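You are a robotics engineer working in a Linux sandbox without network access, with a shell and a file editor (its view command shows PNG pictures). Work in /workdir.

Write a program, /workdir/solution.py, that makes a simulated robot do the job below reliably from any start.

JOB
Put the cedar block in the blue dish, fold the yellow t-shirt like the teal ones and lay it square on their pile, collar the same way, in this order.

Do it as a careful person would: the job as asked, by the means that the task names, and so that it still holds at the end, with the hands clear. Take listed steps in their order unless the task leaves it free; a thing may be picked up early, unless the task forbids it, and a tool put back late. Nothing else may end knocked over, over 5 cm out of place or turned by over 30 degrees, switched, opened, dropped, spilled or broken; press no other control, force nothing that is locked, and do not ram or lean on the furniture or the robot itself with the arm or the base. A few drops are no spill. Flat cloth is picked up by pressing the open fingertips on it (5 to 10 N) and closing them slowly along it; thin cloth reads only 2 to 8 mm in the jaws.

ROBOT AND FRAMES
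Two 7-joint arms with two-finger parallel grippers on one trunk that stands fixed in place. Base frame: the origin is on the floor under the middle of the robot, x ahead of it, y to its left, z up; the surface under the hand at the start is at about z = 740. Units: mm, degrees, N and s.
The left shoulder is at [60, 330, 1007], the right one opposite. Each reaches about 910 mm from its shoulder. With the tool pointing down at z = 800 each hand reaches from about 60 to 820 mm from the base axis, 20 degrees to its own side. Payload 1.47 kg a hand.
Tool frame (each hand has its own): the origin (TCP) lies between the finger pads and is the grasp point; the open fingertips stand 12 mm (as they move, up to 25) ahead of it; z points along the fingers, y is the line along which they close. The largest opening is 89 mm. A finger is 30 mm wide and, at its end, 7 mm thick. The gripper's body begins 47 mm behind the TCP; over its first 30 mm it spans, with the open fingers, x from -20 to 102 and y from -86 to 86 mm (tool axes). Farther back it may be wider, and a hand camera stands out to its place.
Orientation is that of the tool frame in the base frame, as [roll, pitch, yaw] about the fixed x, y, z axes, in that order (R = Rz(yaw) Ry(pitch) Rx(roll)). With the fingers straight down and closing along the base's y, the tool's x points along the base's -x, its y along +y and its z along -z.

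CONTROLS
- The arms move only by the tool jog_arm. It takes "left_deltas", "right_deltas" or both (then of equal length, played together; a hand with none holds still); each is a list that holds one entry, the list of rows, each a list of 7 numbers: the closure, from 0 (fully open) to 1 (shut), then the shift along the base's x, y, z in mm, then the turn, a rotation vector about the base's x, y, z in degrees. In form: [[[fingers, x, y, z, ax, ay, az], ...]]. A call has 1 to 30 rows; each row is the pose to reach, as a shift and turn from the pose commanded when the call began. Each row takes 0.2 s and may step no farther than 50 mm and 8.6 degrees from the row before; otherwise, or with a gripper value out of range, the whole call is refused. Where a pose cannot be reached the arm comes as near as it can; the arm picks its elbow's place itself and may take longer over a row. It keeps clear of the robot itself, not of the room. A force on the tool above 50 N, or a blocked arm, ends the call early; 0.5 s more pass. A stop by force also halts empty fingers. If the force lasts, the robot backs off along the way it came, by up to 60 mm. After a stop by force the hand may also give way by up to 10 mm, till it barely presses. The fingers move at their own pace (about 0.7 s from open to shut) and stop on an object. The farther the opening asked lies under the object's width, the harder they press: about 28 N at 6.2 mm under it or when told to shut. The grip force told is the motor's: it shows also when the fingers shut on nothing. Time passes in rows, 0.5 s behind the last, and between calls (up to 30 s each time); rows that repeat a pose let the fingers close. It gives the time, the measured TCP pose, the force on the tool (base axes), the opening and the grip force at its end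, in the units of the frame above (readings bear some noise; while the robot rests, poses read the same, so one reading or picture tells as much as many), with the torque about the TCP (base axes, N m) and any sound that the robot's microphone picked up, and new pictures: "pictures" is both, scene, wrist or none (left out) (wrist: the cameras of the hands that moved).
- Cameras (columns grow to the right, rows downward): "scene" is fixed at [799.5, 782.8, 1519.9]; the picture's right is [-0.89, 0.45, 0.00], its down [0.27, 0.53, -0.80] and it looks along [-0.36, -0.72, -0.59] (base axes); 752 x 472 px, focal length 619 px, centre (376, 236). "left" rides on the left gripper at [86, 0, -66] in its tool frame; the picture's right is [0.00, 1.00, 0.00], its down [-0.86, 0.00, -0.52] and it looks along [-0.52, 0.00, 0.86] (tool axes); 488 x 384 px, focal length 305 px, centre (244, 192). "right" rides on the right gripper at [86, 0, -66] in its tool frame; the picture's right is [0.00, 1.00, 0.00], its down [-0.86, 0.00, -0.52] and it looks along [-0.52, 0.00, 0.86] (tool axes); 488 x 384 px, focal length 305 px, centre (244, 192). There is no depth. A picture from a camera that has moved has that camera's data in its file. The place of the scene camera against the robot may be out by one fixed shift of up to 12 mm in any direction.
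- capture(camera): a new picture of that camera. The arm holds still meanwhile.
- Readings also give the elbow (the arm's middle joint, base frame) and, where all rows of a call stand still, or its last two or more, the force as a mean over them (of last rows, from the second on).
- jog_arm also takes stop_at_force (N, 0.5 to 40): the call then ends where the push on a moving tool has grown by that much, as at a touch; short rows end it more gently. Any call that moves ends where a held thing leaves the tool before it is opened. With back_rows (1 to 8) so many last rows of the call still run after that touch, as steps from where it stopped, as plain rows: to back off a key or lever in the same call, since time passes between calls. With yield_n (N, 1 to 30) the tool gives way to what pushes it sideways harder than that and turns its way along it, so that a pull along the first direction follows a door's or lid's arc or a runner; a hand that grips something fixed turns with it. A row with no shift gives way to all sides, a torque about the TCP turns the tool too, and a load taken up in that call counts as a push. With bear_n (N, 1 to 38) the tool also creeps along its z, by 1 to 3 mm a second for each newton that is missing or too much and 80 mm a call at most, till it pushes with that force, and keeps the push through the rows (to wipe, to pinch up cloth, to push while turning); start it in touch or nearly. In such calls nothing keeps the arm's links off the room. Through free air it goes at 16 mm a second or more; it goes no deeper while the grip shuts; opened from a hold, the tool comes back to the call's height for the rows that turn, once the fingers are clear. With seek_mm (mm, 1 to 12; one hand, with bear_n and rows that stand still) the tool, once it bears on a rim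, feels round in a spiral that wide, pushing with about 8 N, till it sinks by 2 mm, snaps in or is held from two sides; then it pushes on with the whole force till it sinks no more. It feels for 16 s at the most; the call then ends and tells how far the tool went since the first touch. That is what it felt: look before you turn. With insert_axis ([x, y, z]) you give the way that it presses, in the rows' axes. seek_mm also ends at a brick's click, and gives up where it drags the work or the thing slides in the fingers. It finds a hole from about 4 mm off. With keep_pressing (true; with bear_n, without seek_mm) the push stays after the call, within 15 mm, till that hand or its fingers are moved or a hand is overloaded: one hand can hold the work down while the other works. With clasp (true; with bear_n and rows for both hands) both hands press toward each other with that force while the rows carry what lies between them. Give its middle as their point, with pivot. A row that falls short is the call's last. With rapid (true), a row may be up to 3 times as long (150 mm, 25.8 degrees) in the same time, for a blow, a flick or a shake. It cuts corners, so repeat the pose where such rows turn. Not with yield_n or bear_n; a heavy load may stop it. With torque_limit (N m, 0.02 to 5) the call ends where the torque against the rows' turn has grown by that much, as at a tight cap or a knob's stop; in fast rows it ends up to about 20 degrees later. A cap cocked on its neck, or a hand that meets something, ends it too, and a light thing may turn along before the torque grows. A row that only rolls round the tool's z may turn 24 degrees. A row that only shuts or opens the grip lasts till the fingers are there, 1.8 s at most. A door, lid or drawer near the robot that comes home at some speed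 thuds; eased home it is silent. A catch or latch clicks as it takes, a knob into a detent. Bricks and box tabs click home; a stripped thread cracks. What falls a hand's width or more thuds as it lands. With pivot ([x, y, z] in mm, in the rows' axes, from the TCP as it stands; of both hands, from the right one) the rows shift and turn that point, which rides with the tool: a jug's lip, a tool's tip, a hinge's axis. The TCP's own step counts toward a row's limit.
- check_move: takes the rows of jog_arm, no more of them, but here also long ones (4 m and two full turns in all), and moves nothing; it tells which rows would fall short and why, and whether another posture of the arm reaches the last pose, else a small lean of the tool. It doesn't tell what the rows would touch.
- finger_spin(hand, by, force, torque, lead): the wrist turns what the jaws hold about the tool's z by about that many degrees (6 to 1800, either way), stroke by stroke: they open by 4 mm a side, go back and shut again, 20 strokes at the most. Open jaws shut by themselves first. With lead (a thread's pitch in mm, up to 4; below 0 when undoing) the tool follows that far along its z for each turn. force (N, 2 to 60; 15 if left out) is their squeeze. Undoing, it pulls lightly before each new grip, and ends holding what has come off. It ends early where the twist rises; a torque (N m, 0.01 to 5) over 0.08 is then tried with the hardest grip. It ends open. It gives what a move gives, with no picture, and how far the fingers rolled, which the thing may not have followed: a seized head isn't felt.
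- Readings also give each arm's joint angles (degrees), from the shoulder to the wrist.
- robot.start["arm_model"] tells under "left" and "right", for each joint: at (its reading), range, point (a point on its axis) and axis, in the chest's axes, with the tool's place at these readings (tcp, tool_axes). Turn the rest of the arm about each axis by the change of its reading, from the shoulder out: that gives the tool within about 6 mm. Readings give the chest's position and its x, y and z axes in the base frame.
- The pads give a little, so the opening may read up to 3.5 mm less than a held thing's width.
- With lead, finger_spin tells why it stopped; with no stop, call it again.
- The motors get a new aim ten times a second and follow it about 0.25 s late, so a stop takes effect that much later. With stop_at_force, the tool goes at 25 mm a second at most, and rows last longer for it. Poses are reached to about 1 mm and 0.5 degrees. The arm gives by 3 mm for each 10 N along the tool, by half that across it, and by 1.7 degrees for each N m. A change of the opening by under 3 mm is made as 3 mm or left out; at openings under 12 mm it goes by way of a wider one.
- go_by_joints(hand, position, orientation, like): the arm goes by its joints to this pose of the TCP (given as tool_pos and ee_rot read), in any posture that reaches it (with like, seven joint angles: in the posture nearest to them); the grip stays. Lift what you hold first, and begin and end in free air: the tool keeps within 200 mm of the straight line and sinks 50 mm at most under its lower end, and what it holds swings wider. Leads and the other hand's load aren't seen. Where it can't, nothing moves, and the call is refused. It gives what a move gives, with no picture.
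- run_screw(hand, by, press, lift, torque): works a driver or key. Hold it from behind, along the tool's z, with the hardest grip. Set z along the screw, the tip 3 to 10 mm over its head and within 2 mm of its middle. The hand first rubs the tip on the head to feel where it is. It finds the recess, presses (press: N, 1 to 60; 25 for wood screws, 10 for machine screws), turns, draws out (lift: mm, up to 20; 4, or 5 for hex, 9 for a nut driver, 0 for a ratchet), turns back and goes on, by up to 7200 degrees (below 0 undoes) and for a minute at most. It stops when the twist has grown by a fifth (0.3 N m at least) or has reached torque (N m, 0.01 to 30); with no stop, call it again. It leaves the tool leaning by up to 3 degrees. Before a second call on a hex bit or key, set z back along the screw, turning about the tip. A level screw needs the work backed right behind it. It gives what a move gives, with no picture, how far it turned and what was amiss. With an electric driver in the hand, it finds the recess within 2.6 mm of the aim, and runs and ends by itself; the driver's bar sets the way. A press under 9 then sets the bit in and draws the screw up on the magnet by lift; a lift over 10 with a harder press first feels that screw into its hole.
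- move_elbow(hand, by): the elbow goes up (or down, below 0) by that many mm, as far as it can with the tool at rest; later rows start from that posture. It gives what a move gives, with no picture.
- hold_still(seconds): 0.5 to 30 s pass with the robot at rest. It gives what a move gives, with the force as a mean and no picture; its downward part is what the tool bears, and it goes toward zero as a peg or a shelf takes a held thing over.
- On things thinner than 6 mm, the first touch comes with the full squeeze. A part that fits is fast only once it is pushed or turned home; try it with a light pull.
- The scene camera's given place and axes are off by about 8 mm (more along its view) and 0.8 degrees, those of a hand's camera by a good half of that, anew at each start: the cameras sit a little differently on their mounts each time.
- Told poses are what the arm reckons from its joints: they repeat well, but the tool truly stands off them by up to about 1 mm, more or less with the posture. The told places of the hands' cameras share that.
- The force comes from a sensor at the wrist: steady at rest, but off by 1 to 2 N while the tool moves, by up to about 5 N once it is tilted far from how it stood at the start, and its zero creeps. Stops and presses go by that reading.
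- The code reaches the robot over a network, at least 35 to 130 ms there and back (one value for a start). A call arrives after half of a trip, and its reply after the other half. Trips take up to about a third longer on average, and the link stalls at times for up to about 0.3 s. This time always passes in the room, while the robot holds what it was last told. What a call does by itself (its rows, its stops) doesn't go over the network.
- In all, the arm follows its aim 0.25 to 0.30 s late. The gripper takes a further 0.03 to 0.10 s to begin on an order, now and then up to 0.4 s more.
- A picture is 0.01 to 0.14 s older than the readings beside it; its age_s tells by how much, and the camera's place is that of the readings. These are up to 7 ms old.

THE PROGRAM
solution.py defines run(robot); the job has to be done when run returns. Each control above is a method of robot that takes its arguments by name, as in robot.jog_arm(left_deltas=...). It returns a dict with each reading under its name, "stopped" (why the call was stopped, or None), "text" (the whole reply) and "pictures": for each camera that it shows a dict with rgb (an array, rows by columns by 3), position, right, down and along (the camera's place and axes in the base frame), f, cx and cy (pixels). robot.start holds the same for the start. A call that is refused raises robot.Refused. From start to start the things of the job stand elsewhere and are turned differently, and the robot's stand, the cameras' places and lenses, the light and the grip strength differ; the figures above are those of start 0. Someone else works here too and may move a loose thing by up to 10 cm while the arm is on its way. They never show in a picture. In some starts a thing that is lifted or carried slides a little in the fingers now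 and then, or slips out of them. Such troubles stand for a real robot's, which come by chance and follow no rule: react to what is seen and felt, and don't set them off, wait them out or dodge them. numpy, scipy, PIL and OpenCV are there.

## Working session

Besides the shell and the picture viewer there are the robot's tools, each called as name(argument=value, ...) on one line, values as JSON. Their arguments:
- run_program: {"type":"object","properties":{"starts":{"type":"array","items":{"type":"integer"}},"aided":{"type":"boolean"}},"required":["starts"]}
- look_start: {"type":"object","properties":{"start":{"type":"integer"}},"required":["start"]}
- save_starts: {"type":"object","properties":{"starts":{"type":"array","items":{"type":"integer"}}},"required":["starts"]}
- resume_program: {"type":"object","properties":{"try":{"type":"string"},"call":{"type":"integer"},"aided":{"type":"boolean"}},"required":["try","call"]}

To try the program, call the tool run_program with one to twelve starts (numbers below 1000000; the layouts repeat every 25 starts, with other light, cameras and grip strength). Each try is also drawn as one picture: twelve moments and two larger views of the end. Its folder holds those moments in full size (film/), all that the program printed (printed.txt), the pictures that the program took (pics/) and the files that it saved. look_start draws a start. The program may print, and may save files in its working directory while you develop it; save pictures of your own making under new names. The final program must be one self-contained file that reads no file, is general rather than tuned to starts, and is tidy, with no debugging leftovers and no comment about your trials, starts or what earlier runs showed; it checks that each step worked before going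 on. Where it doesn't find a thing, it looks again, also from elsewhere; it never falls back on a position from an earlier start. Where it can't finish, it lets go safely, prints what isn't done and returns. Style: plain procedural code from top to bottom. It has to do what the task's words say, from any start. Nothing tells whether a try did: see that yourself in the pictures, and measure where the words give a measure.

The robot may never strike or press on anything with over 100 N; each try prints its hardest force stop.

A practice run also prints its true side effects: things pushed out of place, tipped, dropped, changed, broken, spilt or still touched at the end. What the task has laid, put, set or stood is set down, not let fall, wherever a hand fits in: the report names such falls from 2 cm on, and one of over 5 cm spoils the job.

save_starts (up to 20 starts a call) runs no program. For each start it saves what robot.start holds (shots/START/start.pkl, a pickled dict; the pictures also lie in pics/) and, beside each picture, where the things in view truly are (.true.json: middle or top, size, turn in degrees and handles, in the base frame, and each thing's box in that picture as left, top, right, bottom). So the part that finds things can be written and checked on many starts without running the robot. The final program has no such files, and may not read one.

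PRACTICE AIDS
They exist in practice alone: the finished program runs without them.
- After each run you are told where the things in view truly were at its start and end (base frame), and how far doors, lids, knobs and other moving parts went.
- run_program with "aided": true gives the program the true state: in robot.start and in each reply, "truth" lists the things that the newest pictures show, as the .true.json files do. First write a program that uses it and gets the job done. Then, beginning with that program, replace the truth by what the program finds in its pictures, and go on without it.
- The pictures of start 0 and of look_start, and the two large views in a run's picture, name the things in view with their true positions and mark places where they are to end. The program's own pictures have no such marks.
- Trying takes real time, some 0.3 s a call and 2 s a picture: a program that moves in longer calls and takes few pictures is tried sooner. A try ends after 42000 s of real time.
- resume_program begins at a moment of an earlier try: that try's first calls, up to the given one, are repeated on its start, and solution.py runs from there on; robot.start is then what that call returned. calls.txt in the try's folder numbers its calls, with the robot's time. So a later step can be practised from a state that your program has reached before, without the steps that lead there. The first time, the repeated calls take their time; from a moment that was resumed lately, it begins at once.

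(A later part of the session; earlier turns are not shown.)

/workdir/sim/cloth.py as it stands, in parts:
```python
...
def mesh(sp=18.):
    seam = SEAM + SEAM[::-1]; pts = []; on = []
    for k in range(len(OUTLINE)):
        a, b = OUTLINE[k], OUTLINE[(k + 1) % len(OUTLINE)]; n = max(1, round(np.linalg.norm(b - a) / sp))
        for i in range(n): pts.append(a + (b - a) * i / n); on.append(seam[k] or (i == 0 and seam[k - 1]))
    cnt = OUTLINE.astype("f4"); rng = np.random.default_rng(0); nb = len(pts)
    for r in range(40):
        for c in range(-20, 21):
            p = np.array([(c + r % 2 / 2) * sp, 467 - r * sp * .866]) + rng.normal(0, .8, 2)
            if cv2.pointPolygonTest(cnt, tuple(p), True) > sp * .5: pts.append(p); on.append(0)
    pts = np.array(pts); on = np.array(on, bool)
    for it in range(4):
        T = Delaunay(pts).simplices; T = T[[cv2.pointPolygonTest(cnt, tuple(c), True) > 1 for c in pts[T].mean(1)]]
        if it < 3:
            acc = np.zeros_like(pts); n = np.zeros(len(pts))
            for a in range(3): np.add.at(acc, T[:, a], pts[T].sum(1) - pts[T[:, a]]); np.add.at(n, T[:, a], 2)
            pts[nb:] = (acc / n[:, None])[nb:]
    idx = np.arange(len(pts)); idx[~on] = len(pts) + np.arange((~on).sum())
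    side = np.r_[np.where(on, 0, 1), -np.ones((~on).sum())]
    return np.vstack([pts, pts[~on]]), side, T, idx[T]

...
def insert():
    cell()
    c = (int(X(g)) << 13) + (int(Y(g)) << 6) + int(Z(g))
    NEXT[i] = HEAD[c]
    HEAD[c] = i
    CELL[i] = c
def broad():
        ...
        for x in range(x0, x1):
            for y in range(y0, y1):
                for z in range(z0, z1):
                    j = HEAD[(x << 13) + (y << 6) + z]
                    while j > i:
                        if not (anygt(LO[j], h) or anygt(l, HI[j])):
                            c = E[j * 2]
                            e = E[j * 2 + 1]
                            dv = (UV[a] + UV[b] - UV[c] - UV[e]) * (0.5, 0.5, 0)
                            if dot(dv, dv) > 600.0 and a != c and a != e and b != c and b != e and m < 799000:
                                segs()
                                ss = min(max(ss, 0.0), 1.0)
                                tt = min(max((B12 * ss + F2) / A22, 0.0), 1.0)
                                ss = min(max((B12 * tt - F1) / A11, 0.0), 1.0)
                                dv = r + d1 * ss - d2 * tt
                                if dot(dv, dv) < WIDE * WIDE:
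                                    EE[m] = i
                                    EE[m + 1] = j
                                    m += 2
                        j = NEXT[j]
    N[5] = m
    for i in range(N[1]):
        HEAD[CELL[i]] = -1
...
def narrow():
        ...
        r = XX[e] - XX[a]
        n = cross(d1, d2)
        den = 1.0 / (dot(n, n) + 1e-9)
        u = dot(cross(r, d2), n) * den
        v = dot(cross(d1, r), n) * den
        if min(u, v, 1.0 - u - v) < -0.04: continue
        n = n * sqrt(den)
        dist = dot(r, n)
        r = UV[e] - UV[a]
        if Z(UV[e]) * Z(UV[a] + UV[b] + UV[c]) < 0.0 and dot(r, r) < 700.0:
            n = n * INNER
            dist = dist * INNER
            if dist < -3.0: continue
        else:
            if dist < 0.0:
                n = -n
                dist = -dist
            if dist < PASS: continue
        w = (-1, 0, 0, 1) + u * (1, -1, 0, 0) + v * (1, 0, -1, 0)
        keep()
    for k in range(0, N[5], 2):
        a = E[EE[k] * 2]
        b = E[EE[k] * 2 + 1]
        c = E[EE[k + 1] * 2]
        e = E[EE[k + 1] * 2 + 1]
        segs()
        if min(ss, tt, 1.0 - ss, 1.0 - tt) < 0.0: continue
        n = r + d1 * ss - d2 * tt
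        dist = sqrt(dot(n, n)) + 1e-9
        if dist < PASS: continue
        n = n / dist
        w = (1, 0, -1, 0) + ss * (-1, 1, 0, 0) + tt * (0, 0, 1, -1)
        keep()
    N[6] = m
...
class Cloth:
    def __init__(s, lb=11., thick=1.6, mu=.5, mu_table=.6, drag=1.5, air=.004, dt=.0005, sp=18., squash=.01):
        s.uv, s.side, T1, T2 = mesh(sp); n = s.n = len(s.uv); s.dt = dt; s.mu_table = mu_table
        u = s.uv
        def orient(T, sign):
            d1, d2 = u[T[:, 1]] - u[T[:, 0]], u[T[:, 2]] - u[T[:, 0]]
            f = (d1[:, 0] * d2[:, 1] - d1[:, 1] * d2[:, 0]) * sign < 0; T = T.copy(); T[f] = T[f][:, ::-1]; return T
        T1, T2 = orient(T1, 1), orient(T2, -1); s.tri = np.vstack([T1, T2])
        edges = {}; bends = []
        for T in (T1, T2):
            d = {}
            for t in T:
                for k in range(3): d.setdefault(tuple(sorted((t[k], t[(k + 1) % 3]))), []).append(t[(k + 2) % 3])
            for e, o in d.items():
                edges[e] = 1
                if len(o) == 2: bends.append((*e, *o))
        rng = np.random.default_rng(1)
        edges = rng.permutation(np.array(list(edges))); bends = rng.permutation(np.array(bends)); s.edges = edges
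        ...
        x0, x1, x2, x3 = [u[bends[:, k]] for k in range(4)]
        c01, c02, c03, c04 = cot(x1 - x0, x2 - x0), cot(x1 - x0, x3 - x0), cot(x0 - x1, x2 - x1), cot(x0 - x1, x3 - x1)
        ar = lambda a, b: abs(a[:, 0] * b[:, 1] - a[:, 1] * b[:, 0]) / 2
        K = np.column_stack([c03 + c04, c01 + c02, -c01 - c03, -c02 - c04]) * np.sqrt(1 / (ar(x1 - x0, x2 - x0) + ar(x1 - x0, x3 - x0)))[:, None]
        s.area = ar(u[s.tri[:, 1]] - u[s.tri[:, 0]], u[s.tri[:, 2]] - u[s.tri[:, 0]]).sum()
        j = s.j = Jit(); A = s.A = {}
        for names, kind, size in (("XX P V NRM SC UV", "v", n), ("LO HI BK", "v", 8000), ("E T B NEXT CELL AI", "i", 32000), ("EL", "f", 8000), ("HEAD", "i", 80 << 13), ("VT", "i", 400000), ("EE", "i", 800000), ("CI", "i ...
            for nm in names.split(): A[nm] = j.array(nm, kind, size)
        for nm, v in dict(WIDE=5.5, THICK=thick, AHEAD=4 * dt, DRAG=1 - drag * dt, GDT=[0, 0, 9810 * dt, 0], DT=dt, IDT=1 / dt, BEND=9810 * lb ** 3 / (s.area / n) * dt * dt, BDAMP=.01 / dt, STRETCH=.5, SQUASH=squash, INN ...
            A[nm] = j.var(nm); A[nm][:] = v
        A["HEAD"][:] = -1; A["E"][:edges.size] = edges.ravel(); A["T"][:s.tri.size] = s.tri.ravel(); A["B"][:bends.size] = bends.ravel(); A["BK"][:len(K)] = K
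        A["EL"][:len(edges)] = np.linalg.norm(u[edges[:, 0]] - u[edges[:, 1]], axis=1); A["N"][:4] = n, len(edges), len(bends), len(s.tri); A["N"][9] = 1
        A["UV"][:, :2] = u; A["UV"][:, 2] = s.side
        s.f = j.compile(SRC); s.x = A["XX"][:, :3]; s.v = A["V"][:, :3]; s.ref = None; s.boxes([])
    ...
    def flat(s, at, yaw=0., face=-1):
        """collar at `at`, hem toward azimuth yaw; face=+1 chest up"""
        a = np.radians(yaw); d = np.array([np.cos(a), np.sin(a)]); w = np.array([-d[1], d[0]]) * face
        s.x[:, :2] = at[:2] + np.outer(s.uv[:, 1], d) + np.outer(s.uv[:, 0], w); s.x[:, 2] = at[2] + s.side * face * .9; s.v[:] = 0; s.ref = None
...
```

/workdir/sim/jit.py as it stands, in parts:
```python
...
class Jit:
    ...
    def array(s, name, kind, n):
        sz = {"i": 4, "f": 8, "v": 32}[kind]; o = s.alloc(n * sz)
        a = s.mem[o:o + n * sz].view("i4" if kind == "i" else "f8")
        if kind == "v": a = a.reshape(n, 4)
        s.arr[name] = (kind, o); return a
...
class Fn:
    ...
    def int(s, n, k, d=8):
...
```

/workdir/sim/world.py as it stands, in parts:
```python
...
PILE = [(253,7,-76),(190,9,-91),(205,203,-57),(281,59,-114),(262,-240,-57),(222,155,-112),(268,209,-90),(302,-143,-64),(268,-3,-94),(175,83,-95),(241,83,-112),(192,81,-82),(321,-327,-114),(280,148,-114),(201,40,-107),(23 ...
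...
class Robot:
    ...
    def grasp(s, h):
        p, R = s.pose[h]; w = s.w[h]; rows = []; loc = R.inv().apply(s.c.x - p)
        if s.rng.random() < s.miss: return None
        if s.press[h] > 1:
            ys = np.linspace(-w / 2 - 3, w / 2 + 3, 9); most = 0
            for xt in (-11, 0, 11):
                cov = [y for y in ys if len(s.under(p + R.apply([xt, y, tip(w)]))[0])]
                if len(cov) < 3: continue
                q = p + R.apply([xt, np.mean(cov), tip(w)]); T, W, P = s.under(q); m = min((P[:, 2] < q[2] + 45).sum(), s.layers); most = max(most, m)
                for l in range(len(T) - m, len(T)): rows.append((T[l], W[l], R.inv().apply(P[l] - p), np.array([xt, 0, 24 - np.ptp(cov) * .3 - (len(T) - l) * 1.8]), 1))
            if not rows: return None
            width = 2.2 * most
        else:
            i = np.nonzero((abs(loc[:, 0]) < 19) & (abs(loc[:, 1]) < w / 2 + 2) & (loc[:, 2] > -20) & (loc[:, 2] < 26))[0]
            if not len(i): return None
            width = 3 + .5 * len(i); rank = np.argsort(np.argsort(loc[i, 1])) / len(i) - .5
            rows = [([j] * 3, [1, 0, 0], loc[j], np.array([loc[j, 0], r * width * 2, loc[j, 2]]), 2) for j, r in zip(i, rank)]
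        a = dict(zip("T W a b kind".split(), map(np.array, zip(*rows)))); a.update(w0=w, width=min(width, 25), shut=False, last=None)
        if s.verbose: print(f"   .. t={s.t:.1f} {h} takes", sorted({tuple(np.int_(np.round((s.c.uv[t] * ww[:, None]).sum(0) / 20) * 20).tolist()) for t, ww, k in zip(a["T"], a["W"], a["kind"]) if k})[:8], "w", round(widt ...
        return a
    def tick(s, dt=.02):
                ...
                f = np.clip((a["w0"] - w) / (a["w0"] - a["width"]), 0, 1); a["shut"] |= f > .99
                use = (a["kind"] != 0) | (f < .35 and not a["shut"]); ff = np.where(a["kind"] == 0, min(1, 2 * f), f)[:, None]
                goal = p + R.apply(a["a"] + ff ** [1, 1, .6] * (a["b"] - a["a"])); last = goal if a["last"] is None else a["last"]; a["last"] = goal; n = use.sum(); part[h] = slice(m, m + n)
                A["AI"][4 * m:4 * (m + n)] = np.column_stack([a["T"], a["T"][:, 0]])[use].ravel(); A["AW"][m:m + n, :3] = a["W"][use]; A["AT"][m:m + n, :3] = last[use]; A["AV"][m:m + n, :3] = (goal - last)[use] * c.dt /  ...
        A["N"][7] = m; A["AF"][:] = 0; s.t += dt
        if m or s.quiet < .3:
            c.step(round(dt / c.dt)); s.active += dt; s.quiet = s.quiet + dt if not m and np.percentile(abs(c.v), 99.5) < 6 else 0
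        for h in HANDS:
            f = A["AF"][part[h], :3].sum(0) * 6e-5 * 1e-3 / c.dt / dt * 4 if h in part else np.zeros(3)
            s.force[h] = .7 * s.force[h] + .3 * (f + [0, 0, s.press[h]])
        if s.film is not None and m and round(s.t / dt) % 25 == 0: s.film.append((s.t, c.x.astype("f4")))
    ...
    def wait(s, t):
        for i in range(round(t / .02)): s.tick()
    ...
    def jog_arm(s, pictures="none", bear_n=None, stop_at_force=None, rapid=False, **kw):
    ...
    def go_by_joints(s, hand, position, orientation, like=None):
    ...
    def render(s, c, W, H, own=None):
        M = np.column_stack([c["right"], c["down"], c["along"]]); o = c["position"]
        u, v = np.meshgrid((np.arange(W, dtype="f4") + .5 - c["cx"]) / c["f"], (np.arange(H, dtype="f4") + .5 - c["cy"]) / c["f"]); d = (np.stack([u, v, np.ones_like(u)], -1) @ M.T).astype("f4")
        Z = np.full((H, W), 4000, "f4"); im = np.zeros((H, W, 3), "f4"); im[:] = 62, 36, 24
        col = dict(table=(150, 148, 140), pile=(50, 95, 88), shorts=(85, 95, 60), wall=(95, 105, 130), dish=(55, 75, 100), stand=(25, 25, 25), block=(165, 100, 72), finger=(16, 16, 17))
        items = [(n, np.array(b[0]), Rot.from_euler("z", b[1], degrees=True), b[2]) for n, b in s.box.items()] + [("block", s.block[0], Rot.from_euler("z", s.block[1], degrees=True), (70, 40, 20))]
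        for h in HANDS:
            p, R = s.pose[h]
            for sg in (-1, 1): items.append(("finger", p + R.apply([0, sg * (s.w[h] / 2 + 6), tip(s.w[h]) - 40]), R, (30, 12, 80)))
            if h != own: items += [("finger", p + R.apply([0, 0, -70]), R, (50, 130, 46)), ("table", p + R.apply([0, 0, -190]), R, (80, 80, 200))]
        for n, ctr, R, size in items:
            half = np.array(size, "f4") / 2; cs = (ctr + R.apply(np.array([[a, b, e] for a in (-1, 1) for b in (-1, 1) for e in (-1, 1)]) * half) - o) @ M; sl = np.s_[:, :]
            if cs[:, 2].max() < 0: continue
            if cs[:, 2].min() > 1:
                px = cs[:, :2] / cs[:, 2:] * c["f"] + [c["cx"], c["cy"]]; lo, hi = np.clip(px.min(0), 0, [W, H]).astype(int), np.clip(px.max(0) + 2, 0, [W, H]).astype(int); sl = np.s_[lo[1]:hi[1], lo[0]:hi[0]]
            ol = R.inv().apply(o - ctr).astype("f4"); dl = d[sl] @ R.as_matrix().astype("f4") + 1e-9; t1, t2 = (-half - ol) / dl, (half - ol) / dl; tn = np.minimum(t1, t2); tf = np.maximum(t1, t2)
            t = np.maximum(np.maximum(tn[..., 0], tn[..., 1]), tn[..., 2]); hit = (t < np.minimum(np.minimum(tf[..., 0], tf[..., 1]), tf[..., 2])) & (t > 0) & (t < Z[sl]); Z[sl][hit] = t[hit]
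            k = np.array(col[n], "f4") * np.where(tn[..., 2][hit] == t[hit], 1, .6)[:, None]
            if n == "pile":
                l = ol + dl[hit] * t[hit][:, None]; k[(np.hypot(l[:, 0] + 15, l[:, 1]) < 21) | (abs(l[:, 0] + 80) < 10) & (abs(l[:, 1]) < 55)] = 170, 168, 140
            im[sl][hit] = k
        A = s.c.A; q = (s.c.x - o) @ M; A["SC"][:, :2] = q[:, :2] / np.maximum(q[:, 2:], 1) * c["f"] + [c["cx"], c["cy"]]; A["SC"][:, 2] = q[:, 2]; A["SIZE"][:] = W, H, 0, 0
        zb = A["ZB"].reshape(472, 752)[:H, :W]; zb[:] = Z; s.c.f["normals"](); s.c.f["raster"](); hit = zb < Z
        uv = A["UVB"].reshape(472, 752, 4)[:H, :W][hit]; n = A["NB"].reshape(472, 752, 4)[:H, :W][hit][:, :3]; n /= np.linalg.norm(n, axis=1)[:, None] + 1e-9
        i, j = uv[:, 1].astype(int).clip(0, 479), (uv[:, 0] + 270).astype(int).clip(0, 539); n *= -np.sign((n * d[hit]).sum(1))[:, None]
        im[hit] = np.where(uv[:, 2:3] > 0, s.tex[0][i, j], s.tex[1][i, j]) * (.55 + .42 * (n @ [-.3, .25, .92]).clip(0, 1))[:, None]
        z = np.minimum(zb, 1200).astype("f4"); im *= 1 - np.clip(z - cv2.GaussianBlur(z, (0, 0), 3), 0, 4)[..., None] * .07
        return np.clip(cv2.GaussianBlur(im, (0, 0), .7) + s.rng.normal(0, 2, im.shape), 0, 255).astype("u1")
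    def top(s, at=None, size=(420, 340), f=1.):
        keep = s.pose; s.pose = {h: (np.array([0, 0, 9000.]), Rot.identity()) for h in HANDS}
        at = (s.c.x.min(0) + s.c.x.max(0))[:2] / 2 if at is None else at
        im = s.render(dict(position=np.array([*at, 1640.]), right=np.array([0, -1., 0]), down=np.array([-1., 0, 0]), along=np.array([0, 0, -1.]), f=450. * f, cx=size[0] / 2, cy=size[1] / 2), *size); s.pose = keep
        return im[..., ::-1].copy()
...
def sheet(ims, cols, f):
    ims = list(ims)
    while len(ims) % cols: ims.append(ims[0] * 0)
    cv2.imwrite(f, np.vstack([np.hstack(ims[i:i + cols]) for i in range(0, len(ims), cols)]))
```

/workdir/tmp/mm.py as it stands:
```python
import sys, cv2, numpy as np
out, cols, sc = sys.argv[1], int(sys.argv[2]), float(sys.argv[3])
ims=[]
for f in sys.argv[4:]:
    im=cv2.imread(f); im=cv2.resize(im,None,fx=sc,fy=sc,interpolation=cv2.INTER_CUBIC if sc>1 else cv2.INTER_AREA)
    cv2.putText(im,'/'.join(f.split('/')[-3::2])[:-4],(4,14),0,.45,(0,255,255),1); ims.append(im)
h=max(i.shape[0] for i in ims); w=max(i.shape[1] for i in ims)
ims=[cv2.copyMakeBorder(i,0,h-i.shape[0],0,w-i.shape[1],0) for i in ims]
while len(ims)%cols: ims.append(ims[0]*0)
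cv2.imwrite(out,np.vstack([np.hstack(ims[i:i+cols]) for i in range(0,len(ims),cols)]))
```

```bash
cd /workdir/sim && sed -i 's/INNER=-1/INNER=1/' cloth.py && run(){ timeout 200 python3 t1.py a$1.png "dict($2)" > /workdir/tmp/o$1 2>&1; }; (run 1 "lb=7"; run 3 "lb=10,squash=.5") & (run 2 "lb=10"; run 4 "lb=13"); wait; cd ../tmp; cat o1 o2 o3 o4; python3 mm.py a.png 1 0.9 a1.png a2.png a3.png a4.png
```

```text
   .. t=13.8 right takes [(-220, 160), (-220, 180)] w 4.4
   .. t=38.9 left takes [(-240, 160), (-220, 140), (-220, 180), (-220, 200), (-200, 140)] w 17.6
   .. t=41.3 right takes [(140, 440), (140, 460), (160, 460)] w 4.4
510 [0.2, 8.9, -1.4] [-0.3, -8.9, -1.4]
53.20000000000272 39.440000000000566 46.05338263511658
   .. t=13.8 right takes [(-220, 160), (-220, 180)] w 4.4
   .. t=38.9 left takes [(-240, 140), (-240, 160), (-220, 140), (-220, 180), (-200, 140), (-200, 180)] w 17.6
   .. t=41.3 right takes [(140, 440), (140, 460), (160, 460)] w 4.4
510 [0.6, 12.6, -1.4] [-0.6, -12.6, -1.4]
53.40000000000275 39.6400000000006 43.94410967826843
   .. t=13.8 right takes [(-220, 160), (-220, 180)] w 4.4
   !! t=38.5 right presses hard: 40 N at [ 394. -503.  766.]
   .. t=39.3 left takes [(-240, 160), (-240, 180), (-220, 140), (-220, 160), (-220, 180)] w 8.8
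   .. t=41.2 right takes [(200, 120), (200, 140), (220, 140), (240, 140)] w 4.4
510 [1.6, 37.9, -1.8] [-1.7, -38.0, -1.0]
54.10000000000286 26.21999999999953 21.26180934906006
   .. t=13.8 right takes [(-220, 160), (-220, 180)] w 4.4
   .. t=38.9 left takes [(-240, 140), (-240, 160), (-220, 120), (-220, 180), (-200, 120), (-200, 180)] w 13.2
   .. t=41.3 right takes [(140, 360), (140, 380), (140, 400), (160, 340), (160, 360), (160, 380), (160, 400), (160, 420)] w 13.2
510 [1.7, 40.5, -2.1] [-1.7, -40.5, -0.7]
53.34000000000274 39.58000000000059 49.17948532104492
```

View /workdir/tmp/a.png

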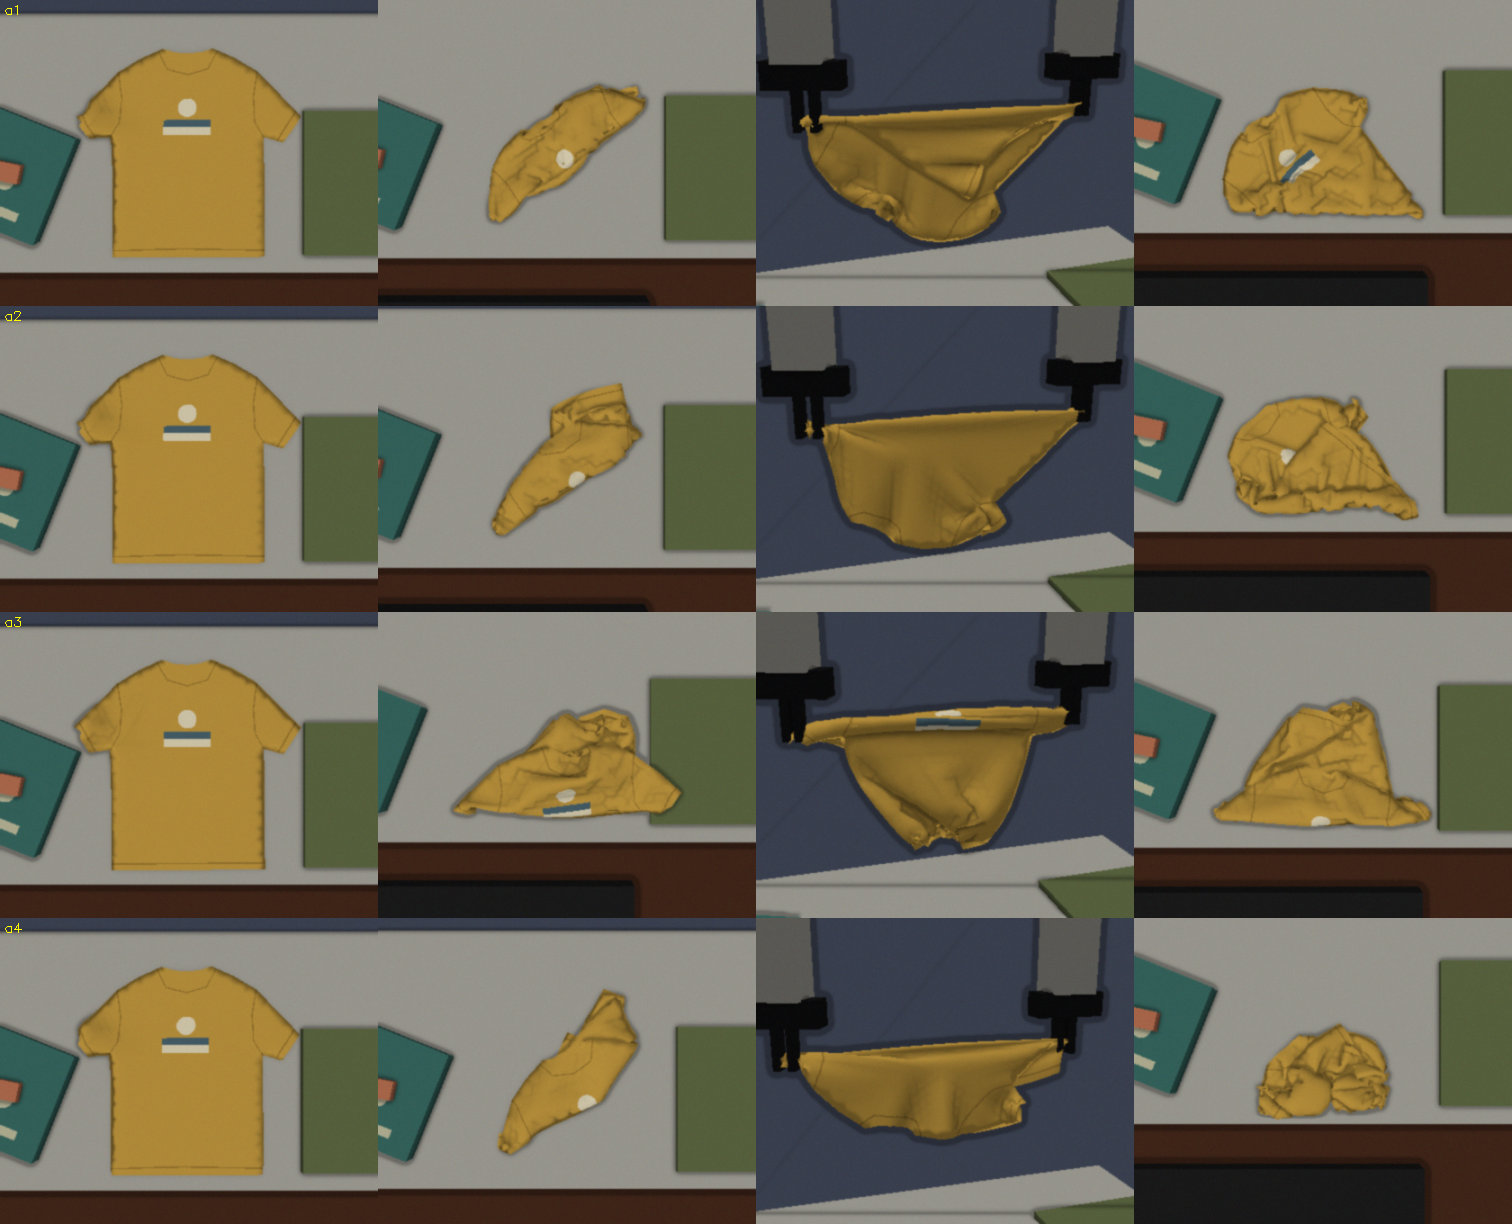

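```bash
cd /workdir/sim && python3 - <<'E'
s=open('cloth.py').read()
a=s.index("        r = UV[e] - UV[a]\n"); b=s.index("        w = (-1, 0, 0, 1)")
s=s[:a]+"""        if dist < 0.0:
            n = -n
            dist = -dist
        if dist < PASS: continue
"""+s[b:]
s=s.replace("""                            dv = (UV[a] + UV[b] - UV[c] - UV[e]) * (0.5, 0.5, 0)
                            if dot(dv, dv) > 600.0 and a != c""","""                            if a != c""")
s=s.replace("""        if min(ss, tt, 1.0 - ss, 1.0 - tt) < 0.0: continue
""","""        ss = min(max(ss, 0.0), 1.0)
        tt = min(max((B12 * ss + F2) / A22, 0.0), 1.0)
        ss = min(max((B12 * tt - F1) / A11, 0.0), 1.0)
""")
s=s.replace("""    idx = np.arange(len(pts)); idx[~on] = len(pts) + np.arange((~on).sum())
    side = np.r_[np.where(on, 0, 1), -np.ones((~on).sum())]
    return np.vstack([pts, pts[~on]]), side, T, idx[T]""","    return pts, np.zeros(len(pts)), T, T")
s=s.replace("s.tri = np.vstack([T1, T2])","s.tri = T1").replace("for T in (T1, T2):","for T in (T1,):").replace("thick=1.6","thick=3.2").replace("WIDE=5.5","WIDE=thick + 4.5").replace("sp=18., squash=.01","sp=15., squash=.02").replace("PASS=thick * .15","PASS=thick * .25").replace("r + 1\n","r + 1.6\n").replace("range(40):\n        for c","range(50):\n        for c")
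open('cloth.py','w').write(s)
s=open('world.py').read()
s=s.replace("n *= -np.sign((n * d[hit]).sum(1))[:, None]","uv[:, 2] = np.sign((n * d[hit]).sum(1)); n *= -uv[:, 2:3]").replace("(len(T) - l) * 1.8]","(len(T) - l) * 3.6]").replace("width = 2.2 * most","width = 4 * most").replace("width = 3 + .5 * len(i)","width = 3 + .7 * len(i)").replace("6e-5 * 1e-3 / c.dt / dt * 4","8e-5 * 1e-3 / c.dt / dt * 2")
open('world.py','w').write(s)
E
run(){ timeout 200 python3 t1.py a$1.png "dict($2)" > /workdir/tmp/o$1 2>&1; }; (run 1 "lb=9"; run 3 "lb=12,squash=.2") & (run 2 "lb=12"; run 4 "lb=16"); wait; cd ../tmp; cat o1 o2 o3 o4; python3 mm.py a.png 1 0.9 a1.png a2.png a3.png a4.png
```

```text
   .. t=14.0 right takes [(-240, 160), (-220, 160)] w 4
   .. t=38.9 left takes [(-240, 160), (-220, 140), (-220, 180), (-220, 200), (-200, 140), (-200, 200)] w 8
   .. t=41.3 right takes [(220, 160), (240, 160)] w 4
510 [0.4, 11.5, -0.7] [-0.4, -11.5, -0.8]
53.56000000000277 26.319999999999528 18.608891248703003
   .. t=14.0 right takes [(-240, 160), (-220, 160)] w 4
   !! t=37.4 right near wall: part 3
   .. t=39.1 left takes [(-240, 160), (-220, 140), (-220, 200)] w 8
   .. t=41.5 right takes [(140, 460), (160, 440)] w 8
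510 [0.1, 3.2, -0.6] [-0.1, -3.2, -0.8]
53.7400000000028 24.479999999999567 17.666325330734253
   .. t=14.0 right takes [(-240, 160), (-220, 160)] w 4
   .. t=38.9 left takes [(-240, 160), (-220, 140), (-220, 160), (-220, 200)] w 12
   .. t=41.3 right takes [(220, 160), (240, 160)] w 4
510 [0.5, 11.7, -0.7] [-0.5, -11.7, -0.7]
53.56000000000277 24.479999999999567 13.431276082992554
   .. t=14.0 right takes [(-240, 160), (-220, 160)] w 4
   .. t=39.1 left takes [(-240, 140), (-240, 160), (-240, 180), (-220, 140), (-220, 180)] w 8
   .. t=41.5 right takes [(140, 440), (160, 460)] w 4
510 [0.1, 2.5, -0.7] [-0.1, -2.5, -0.7]
53.760000000002805 24.239999999999572 14.772524356842041
```

View /workdir/tmp/a.png

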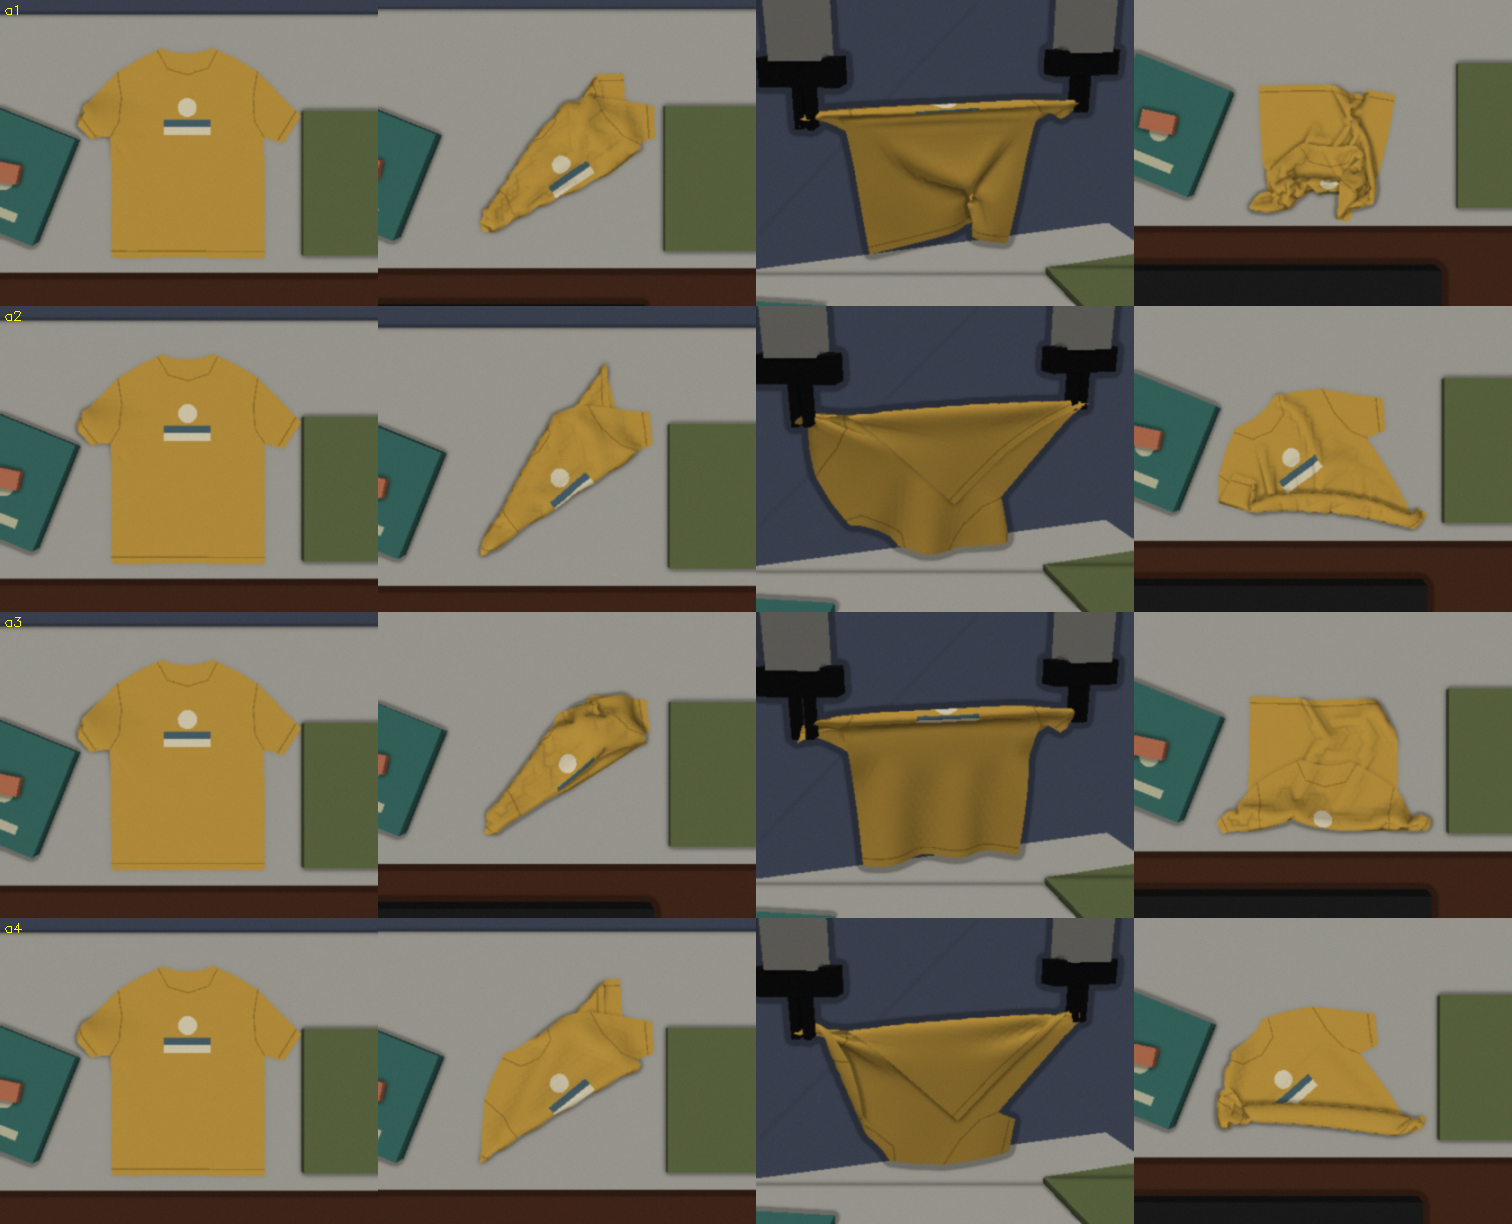

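```bash
cd /workdir/sim && sed -i 's/lb=11\./lb=15./' cloth.py && cat > ../dev/mv.py <<'E'
import numpy as np
import cv2
from scipy import ndimage as ndi
from scipy.spatial.transform import Rotation as Rot

HANDS = ("left", "right")
SHOULDER = {"left": np.array([60.0, 330, 1007]), "right": np.array([60.0, -330, 1007])}
REACH = 636
TABLE = 740.0
now = {}

def unit(a):
    a = np.radians(a); return np.array([np.cos(a), np.sin(a)])
def azimuth(v): return float(np.degrees(np.arctan2(v[1], v[0])))
def wrap(a, period=360): return (a + period / 2) % period - period / 2
def note(reply):
    for h in HANDS:
        if h + "_tool_pos" in reply:
            now[h] = (np.array(reply[h + "_tool_pos"], float), Rot.from_euler("xyz", reply[h + "_ee_rot"], degrees=True))
    return reply
def begin(robot):
    now.update(robot=robot, gap={h: robot.start[h + "_grip_width"] if robot.start[h + "_grip_width"] > 24 else 0 for h in HANDS}, yaw={h: 0 for h in HANDS}); note(robot.start)
def lean(deg, towards):
    u = unit(towards); return Rot.from_rotvec(np.radians(deg) * np.array([u[1], -u[0], 0]))
def down(yaw): return Rot.from_euler("xyz", [180, 0, yaw], degrees=True)
def stretch_of(h, p, z):
    d = p - 247 * z - SHOULDER[h]; along = (d * z).sum(-1)
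    return np.hypot(along, np.sqrt(np.maximum((d * d).sum(-1) - along ** 2, 0)) - 76)
def reaching(h, p, R):
    out = azimuth(p - SHOULDER[h]); a = np.arange(0, 100, 1.0)
    turns = Rot.from_rotvec(np.outer(a, lean(1, out).as_rotvec())); s = stretch_of(h, p, turns.apply(R.apply([0, 0, 1])))
    return turns[int(np.argmax(s < REACH) if (s < REACH).any() else np.argmin(s))] * R
def play(paths, pictures="none", **kw):
    n = max(len(p) for p in paths.values()); base = {h: now[h] for h in paths}
    for i in range(0, n, 30):
        args = {}
        for h, p in paths.items():
            part = (p + p[-1:] * (n - len(p)))[i:i + 30]
            args[h + "_deltas"] = [[[float(1 - g / 89), *map(float, q - base[h][0]), *map(float, (r * base[h][1].inv()).as_rotvec(degrees=True))] for q, r, g in part]]
            base[h] = part[-1][:2]; now["gap"][h] = part[-1][2]
        reply = note(now["robot"].jog_arm(pictures=pictures if i + 30 >= n else "none", **args, **kw))
        if reply["stopped"]: break
    return reply
def move(ways, step=48, **kw):
    """ways: hand -> list of (pos, rot, gap)"""
    paths = {h: [] for h in ways}; at = {h: (*now[h], now["gap"][h]) for h in ways}
    for k in range(max(map(len, ways.values()))):
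        goal = {h: [a if b is None else b for a, b in zip(at[h], w[min(k, len(w) - 1)])] for h, w in ways.items()}
        turn = {h: (goal[h][1] * at[h][1].inv()).as_rotvec() for h in ways}
        n = int(np.ceil(max(1, *[max(np.linalg.norm(goal[h][0] - at[h][0]) / step, np.degrees(np.linalg.norm(turn[h])) / 8.4) for h in ways])))
        for h in ways:
            paths[h] += [(at[h][0] + t * (goal[h][0] - at[h][0]), Rot.from_rotvec(t * turn[h]) * at[h][1], at[h][2] + t * (goal[h][2] - at[h][2])) for t in np.arange(1, n + 1) / n]
        at = goal
    return play(paths, **kw)
def tip(w): return 25 - 13 * (w / 89) ** 2
def pinch_pose(h, xy, closing, z=TABLE):
    p = np.array([*xy, z + 20]); out = azimuth(p - SHOULDER[h])
    yaw, tilt = np.meshgrid(out + np.arange(-90, 91, 3.), np.arange(0, 56, 2.)); s = np.sin(np.radians(tilt))
    ok = stretch_of(h, p, np.stack([s * np.cos(np.radians(yaw)), s * np.sin(np.radians(yaw)), -np.cos(np.radians(tilt))], -1)) < REACH
    cost = np.where(ok, abs(wrap(yaw + 90 - closing, 180)) + tilt + .05 * abs(yaw - out), 1e9); i = np.argmin(cost)
    return yaw.flat[i], tilt.flat[i], cost.flat[i]
def pinch(goals, z=TABLE):
    ways = {}
    for h, (xy, closing, gap) in goals.items():
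        yaw, tilt, cost = pinch_pose(h, xy, closing, z); now["yaw"][h] = yaw; R = lean(tilt, yaw) * down(yaw); a = np.radians(tilt)
        p = np.array([*xy, z + 5]) - R.apply([-12 * (tilt > 0), 0, tip(gap)])
        ways[h] = [(p + [0, 0, 110], reaching(h, p + [0, 0, 110], R), gap), (p + [0, 0, 20], R, gap), (p, R, gap)]
    move(ways)
    r = play({h: [(*now[h], now["gap"][h] * f) for f in (1, .75, .5, .25, 0, 0)] for h in goals}, bear_n=6)
    return {h: r[h + "_grip_width"] for h in goals}
def carry(stops, **kw):
    """stops: list of hand -> (fingertip place, rot)"""
    ways = {h: [] for h in stops[0]}
    for st in stops:
        for h, (q, R) in st.items():
            R = reaching(h, np.array(q, float) + [0, 0, 15], R); ways[h].append((np.array(q, float) - R.apply([0, 0, 24]), R, None))
    return move(ways, **kw)
def let_go(hands, gap=45, away=(0, 0, 70)):
    move({h: [(None, None, gap), (None, None, gap), (now[h][0] + away, None, gap)] for h in hands})
E
cat > t2.py <<'E'
import sys, time, os
sys.path.insert(0,'/workdir/sim'); os.chdir('/workdir/tmp')
from world import *
exec(open('/workdir/dev/mv.py').read())
def trial(a, kw, k=5, slack=0, tilt=45, gap=40, fold=244):
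    rb=Robot(k,verbose=False,**kw); F=rb.F; py=PILE[k][1]; yc=py-350; rb.c.flat(np.array([F+30,yc,744.]),0,-1); rb.quiet=0; rb.wait(.5); rb.begin(); begin(rb); ims=[]
    for h,y in (("left",yc+200),("right",yc-200)): note(rb.go_by_joints(h,[400,y,950],[180,0,0],[0,-10,0,110,0,60,0]))
    d=np.interp(a,[56,105,155,253],[0,22,52,153]); sl=np.degrees(np.arctan(np.interp(a,[80,130,150,170],[.45,.6,.7,1.03]))); d+=(gap/2-3)/np.cos(np.radians(sl))
    pinch({"left":((F+30+d,yc+a),-sl,gap),"right":((F+30+d,yc-a),sl,gap)})
    def at(x,z,t=0): return {h:((x,yc+s*(a-slack),z),lean(-t,0)*down(0)) for h,s in (("left",1),("right",-1))}
    L=467-d-12; up=fold-d-12; xf=F+40; xh=xf+L-up-10
    carry([at(F+120,900),at(xh,742+L+30),at(xh,742+L+30)]); ims.append(rb.side())
    stops=[at(xh+10,742+L),at(xf-15,742+up+5)]+[at(xf+up*np.sin(t),752+(up-8)*np.cos(t)**1.2,tilt*t/1.57) for t in np.linspace(.3,1.57,6)]
    carry(stops,step=40); ims.append(rb.side()); let_go(HANDS,away=(30,0,60)); rb.wait(.5); ims.append(rb.top(f=1.3))
    return ims
ims=[]
for arg in sys.argv[2:]:
    r=eval("trial(%s)"%arg); cv2.putText(r[0],arg,(4,30),0,.5,(255,255,255)); ims.append(np.vstack(r))
sheet(ims,len(ims),sys.argv[1])
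E
timeout 250 python3 t2.py a1.png "80,{}" "107,{}" > ../tmp/o1 2>&1 & timeout 250 python3 t2.py a2.png "135,{}" "165,{}" > ../tmp/o2 2>&1; wait; cd ../tmp; cat o1 o2; python3 mm.py a.png 2 1 a1.png a2.png
```

```text
   !! t=14.2 hands close: 5
   !! t=23.9 right body low: part 3 [ 625. -275.  758.]
   !! t=24.1 left falls short: 7 at [ 526. -111.  802.] q [23. 70. 28. 43.  1. 92. 34.]
   !! t=23.7 right body low: part 3 [ 612. -302.  758.]
   !! t=23.9 left falls short: 10 at [515. -86. 801.] q [ 33.  90.  27.   0.  -0. 117.  37.]
   !! t=24.3 left body low: part 3 [594. -60. 759.]
   !! t=24.3 right body low: part 3 [ 594. -330.  758.]
   !! t=24.5 left falls short: 18 at [499. -60. 799.] q [ 31.  89.  27.   5.  -1. 123.  40.]
   !! t=24.2 left body low: part 3 [569. -30. 758.]
   !! t=24.2 right body low: part 3 [ 569. -360.  758.]
```

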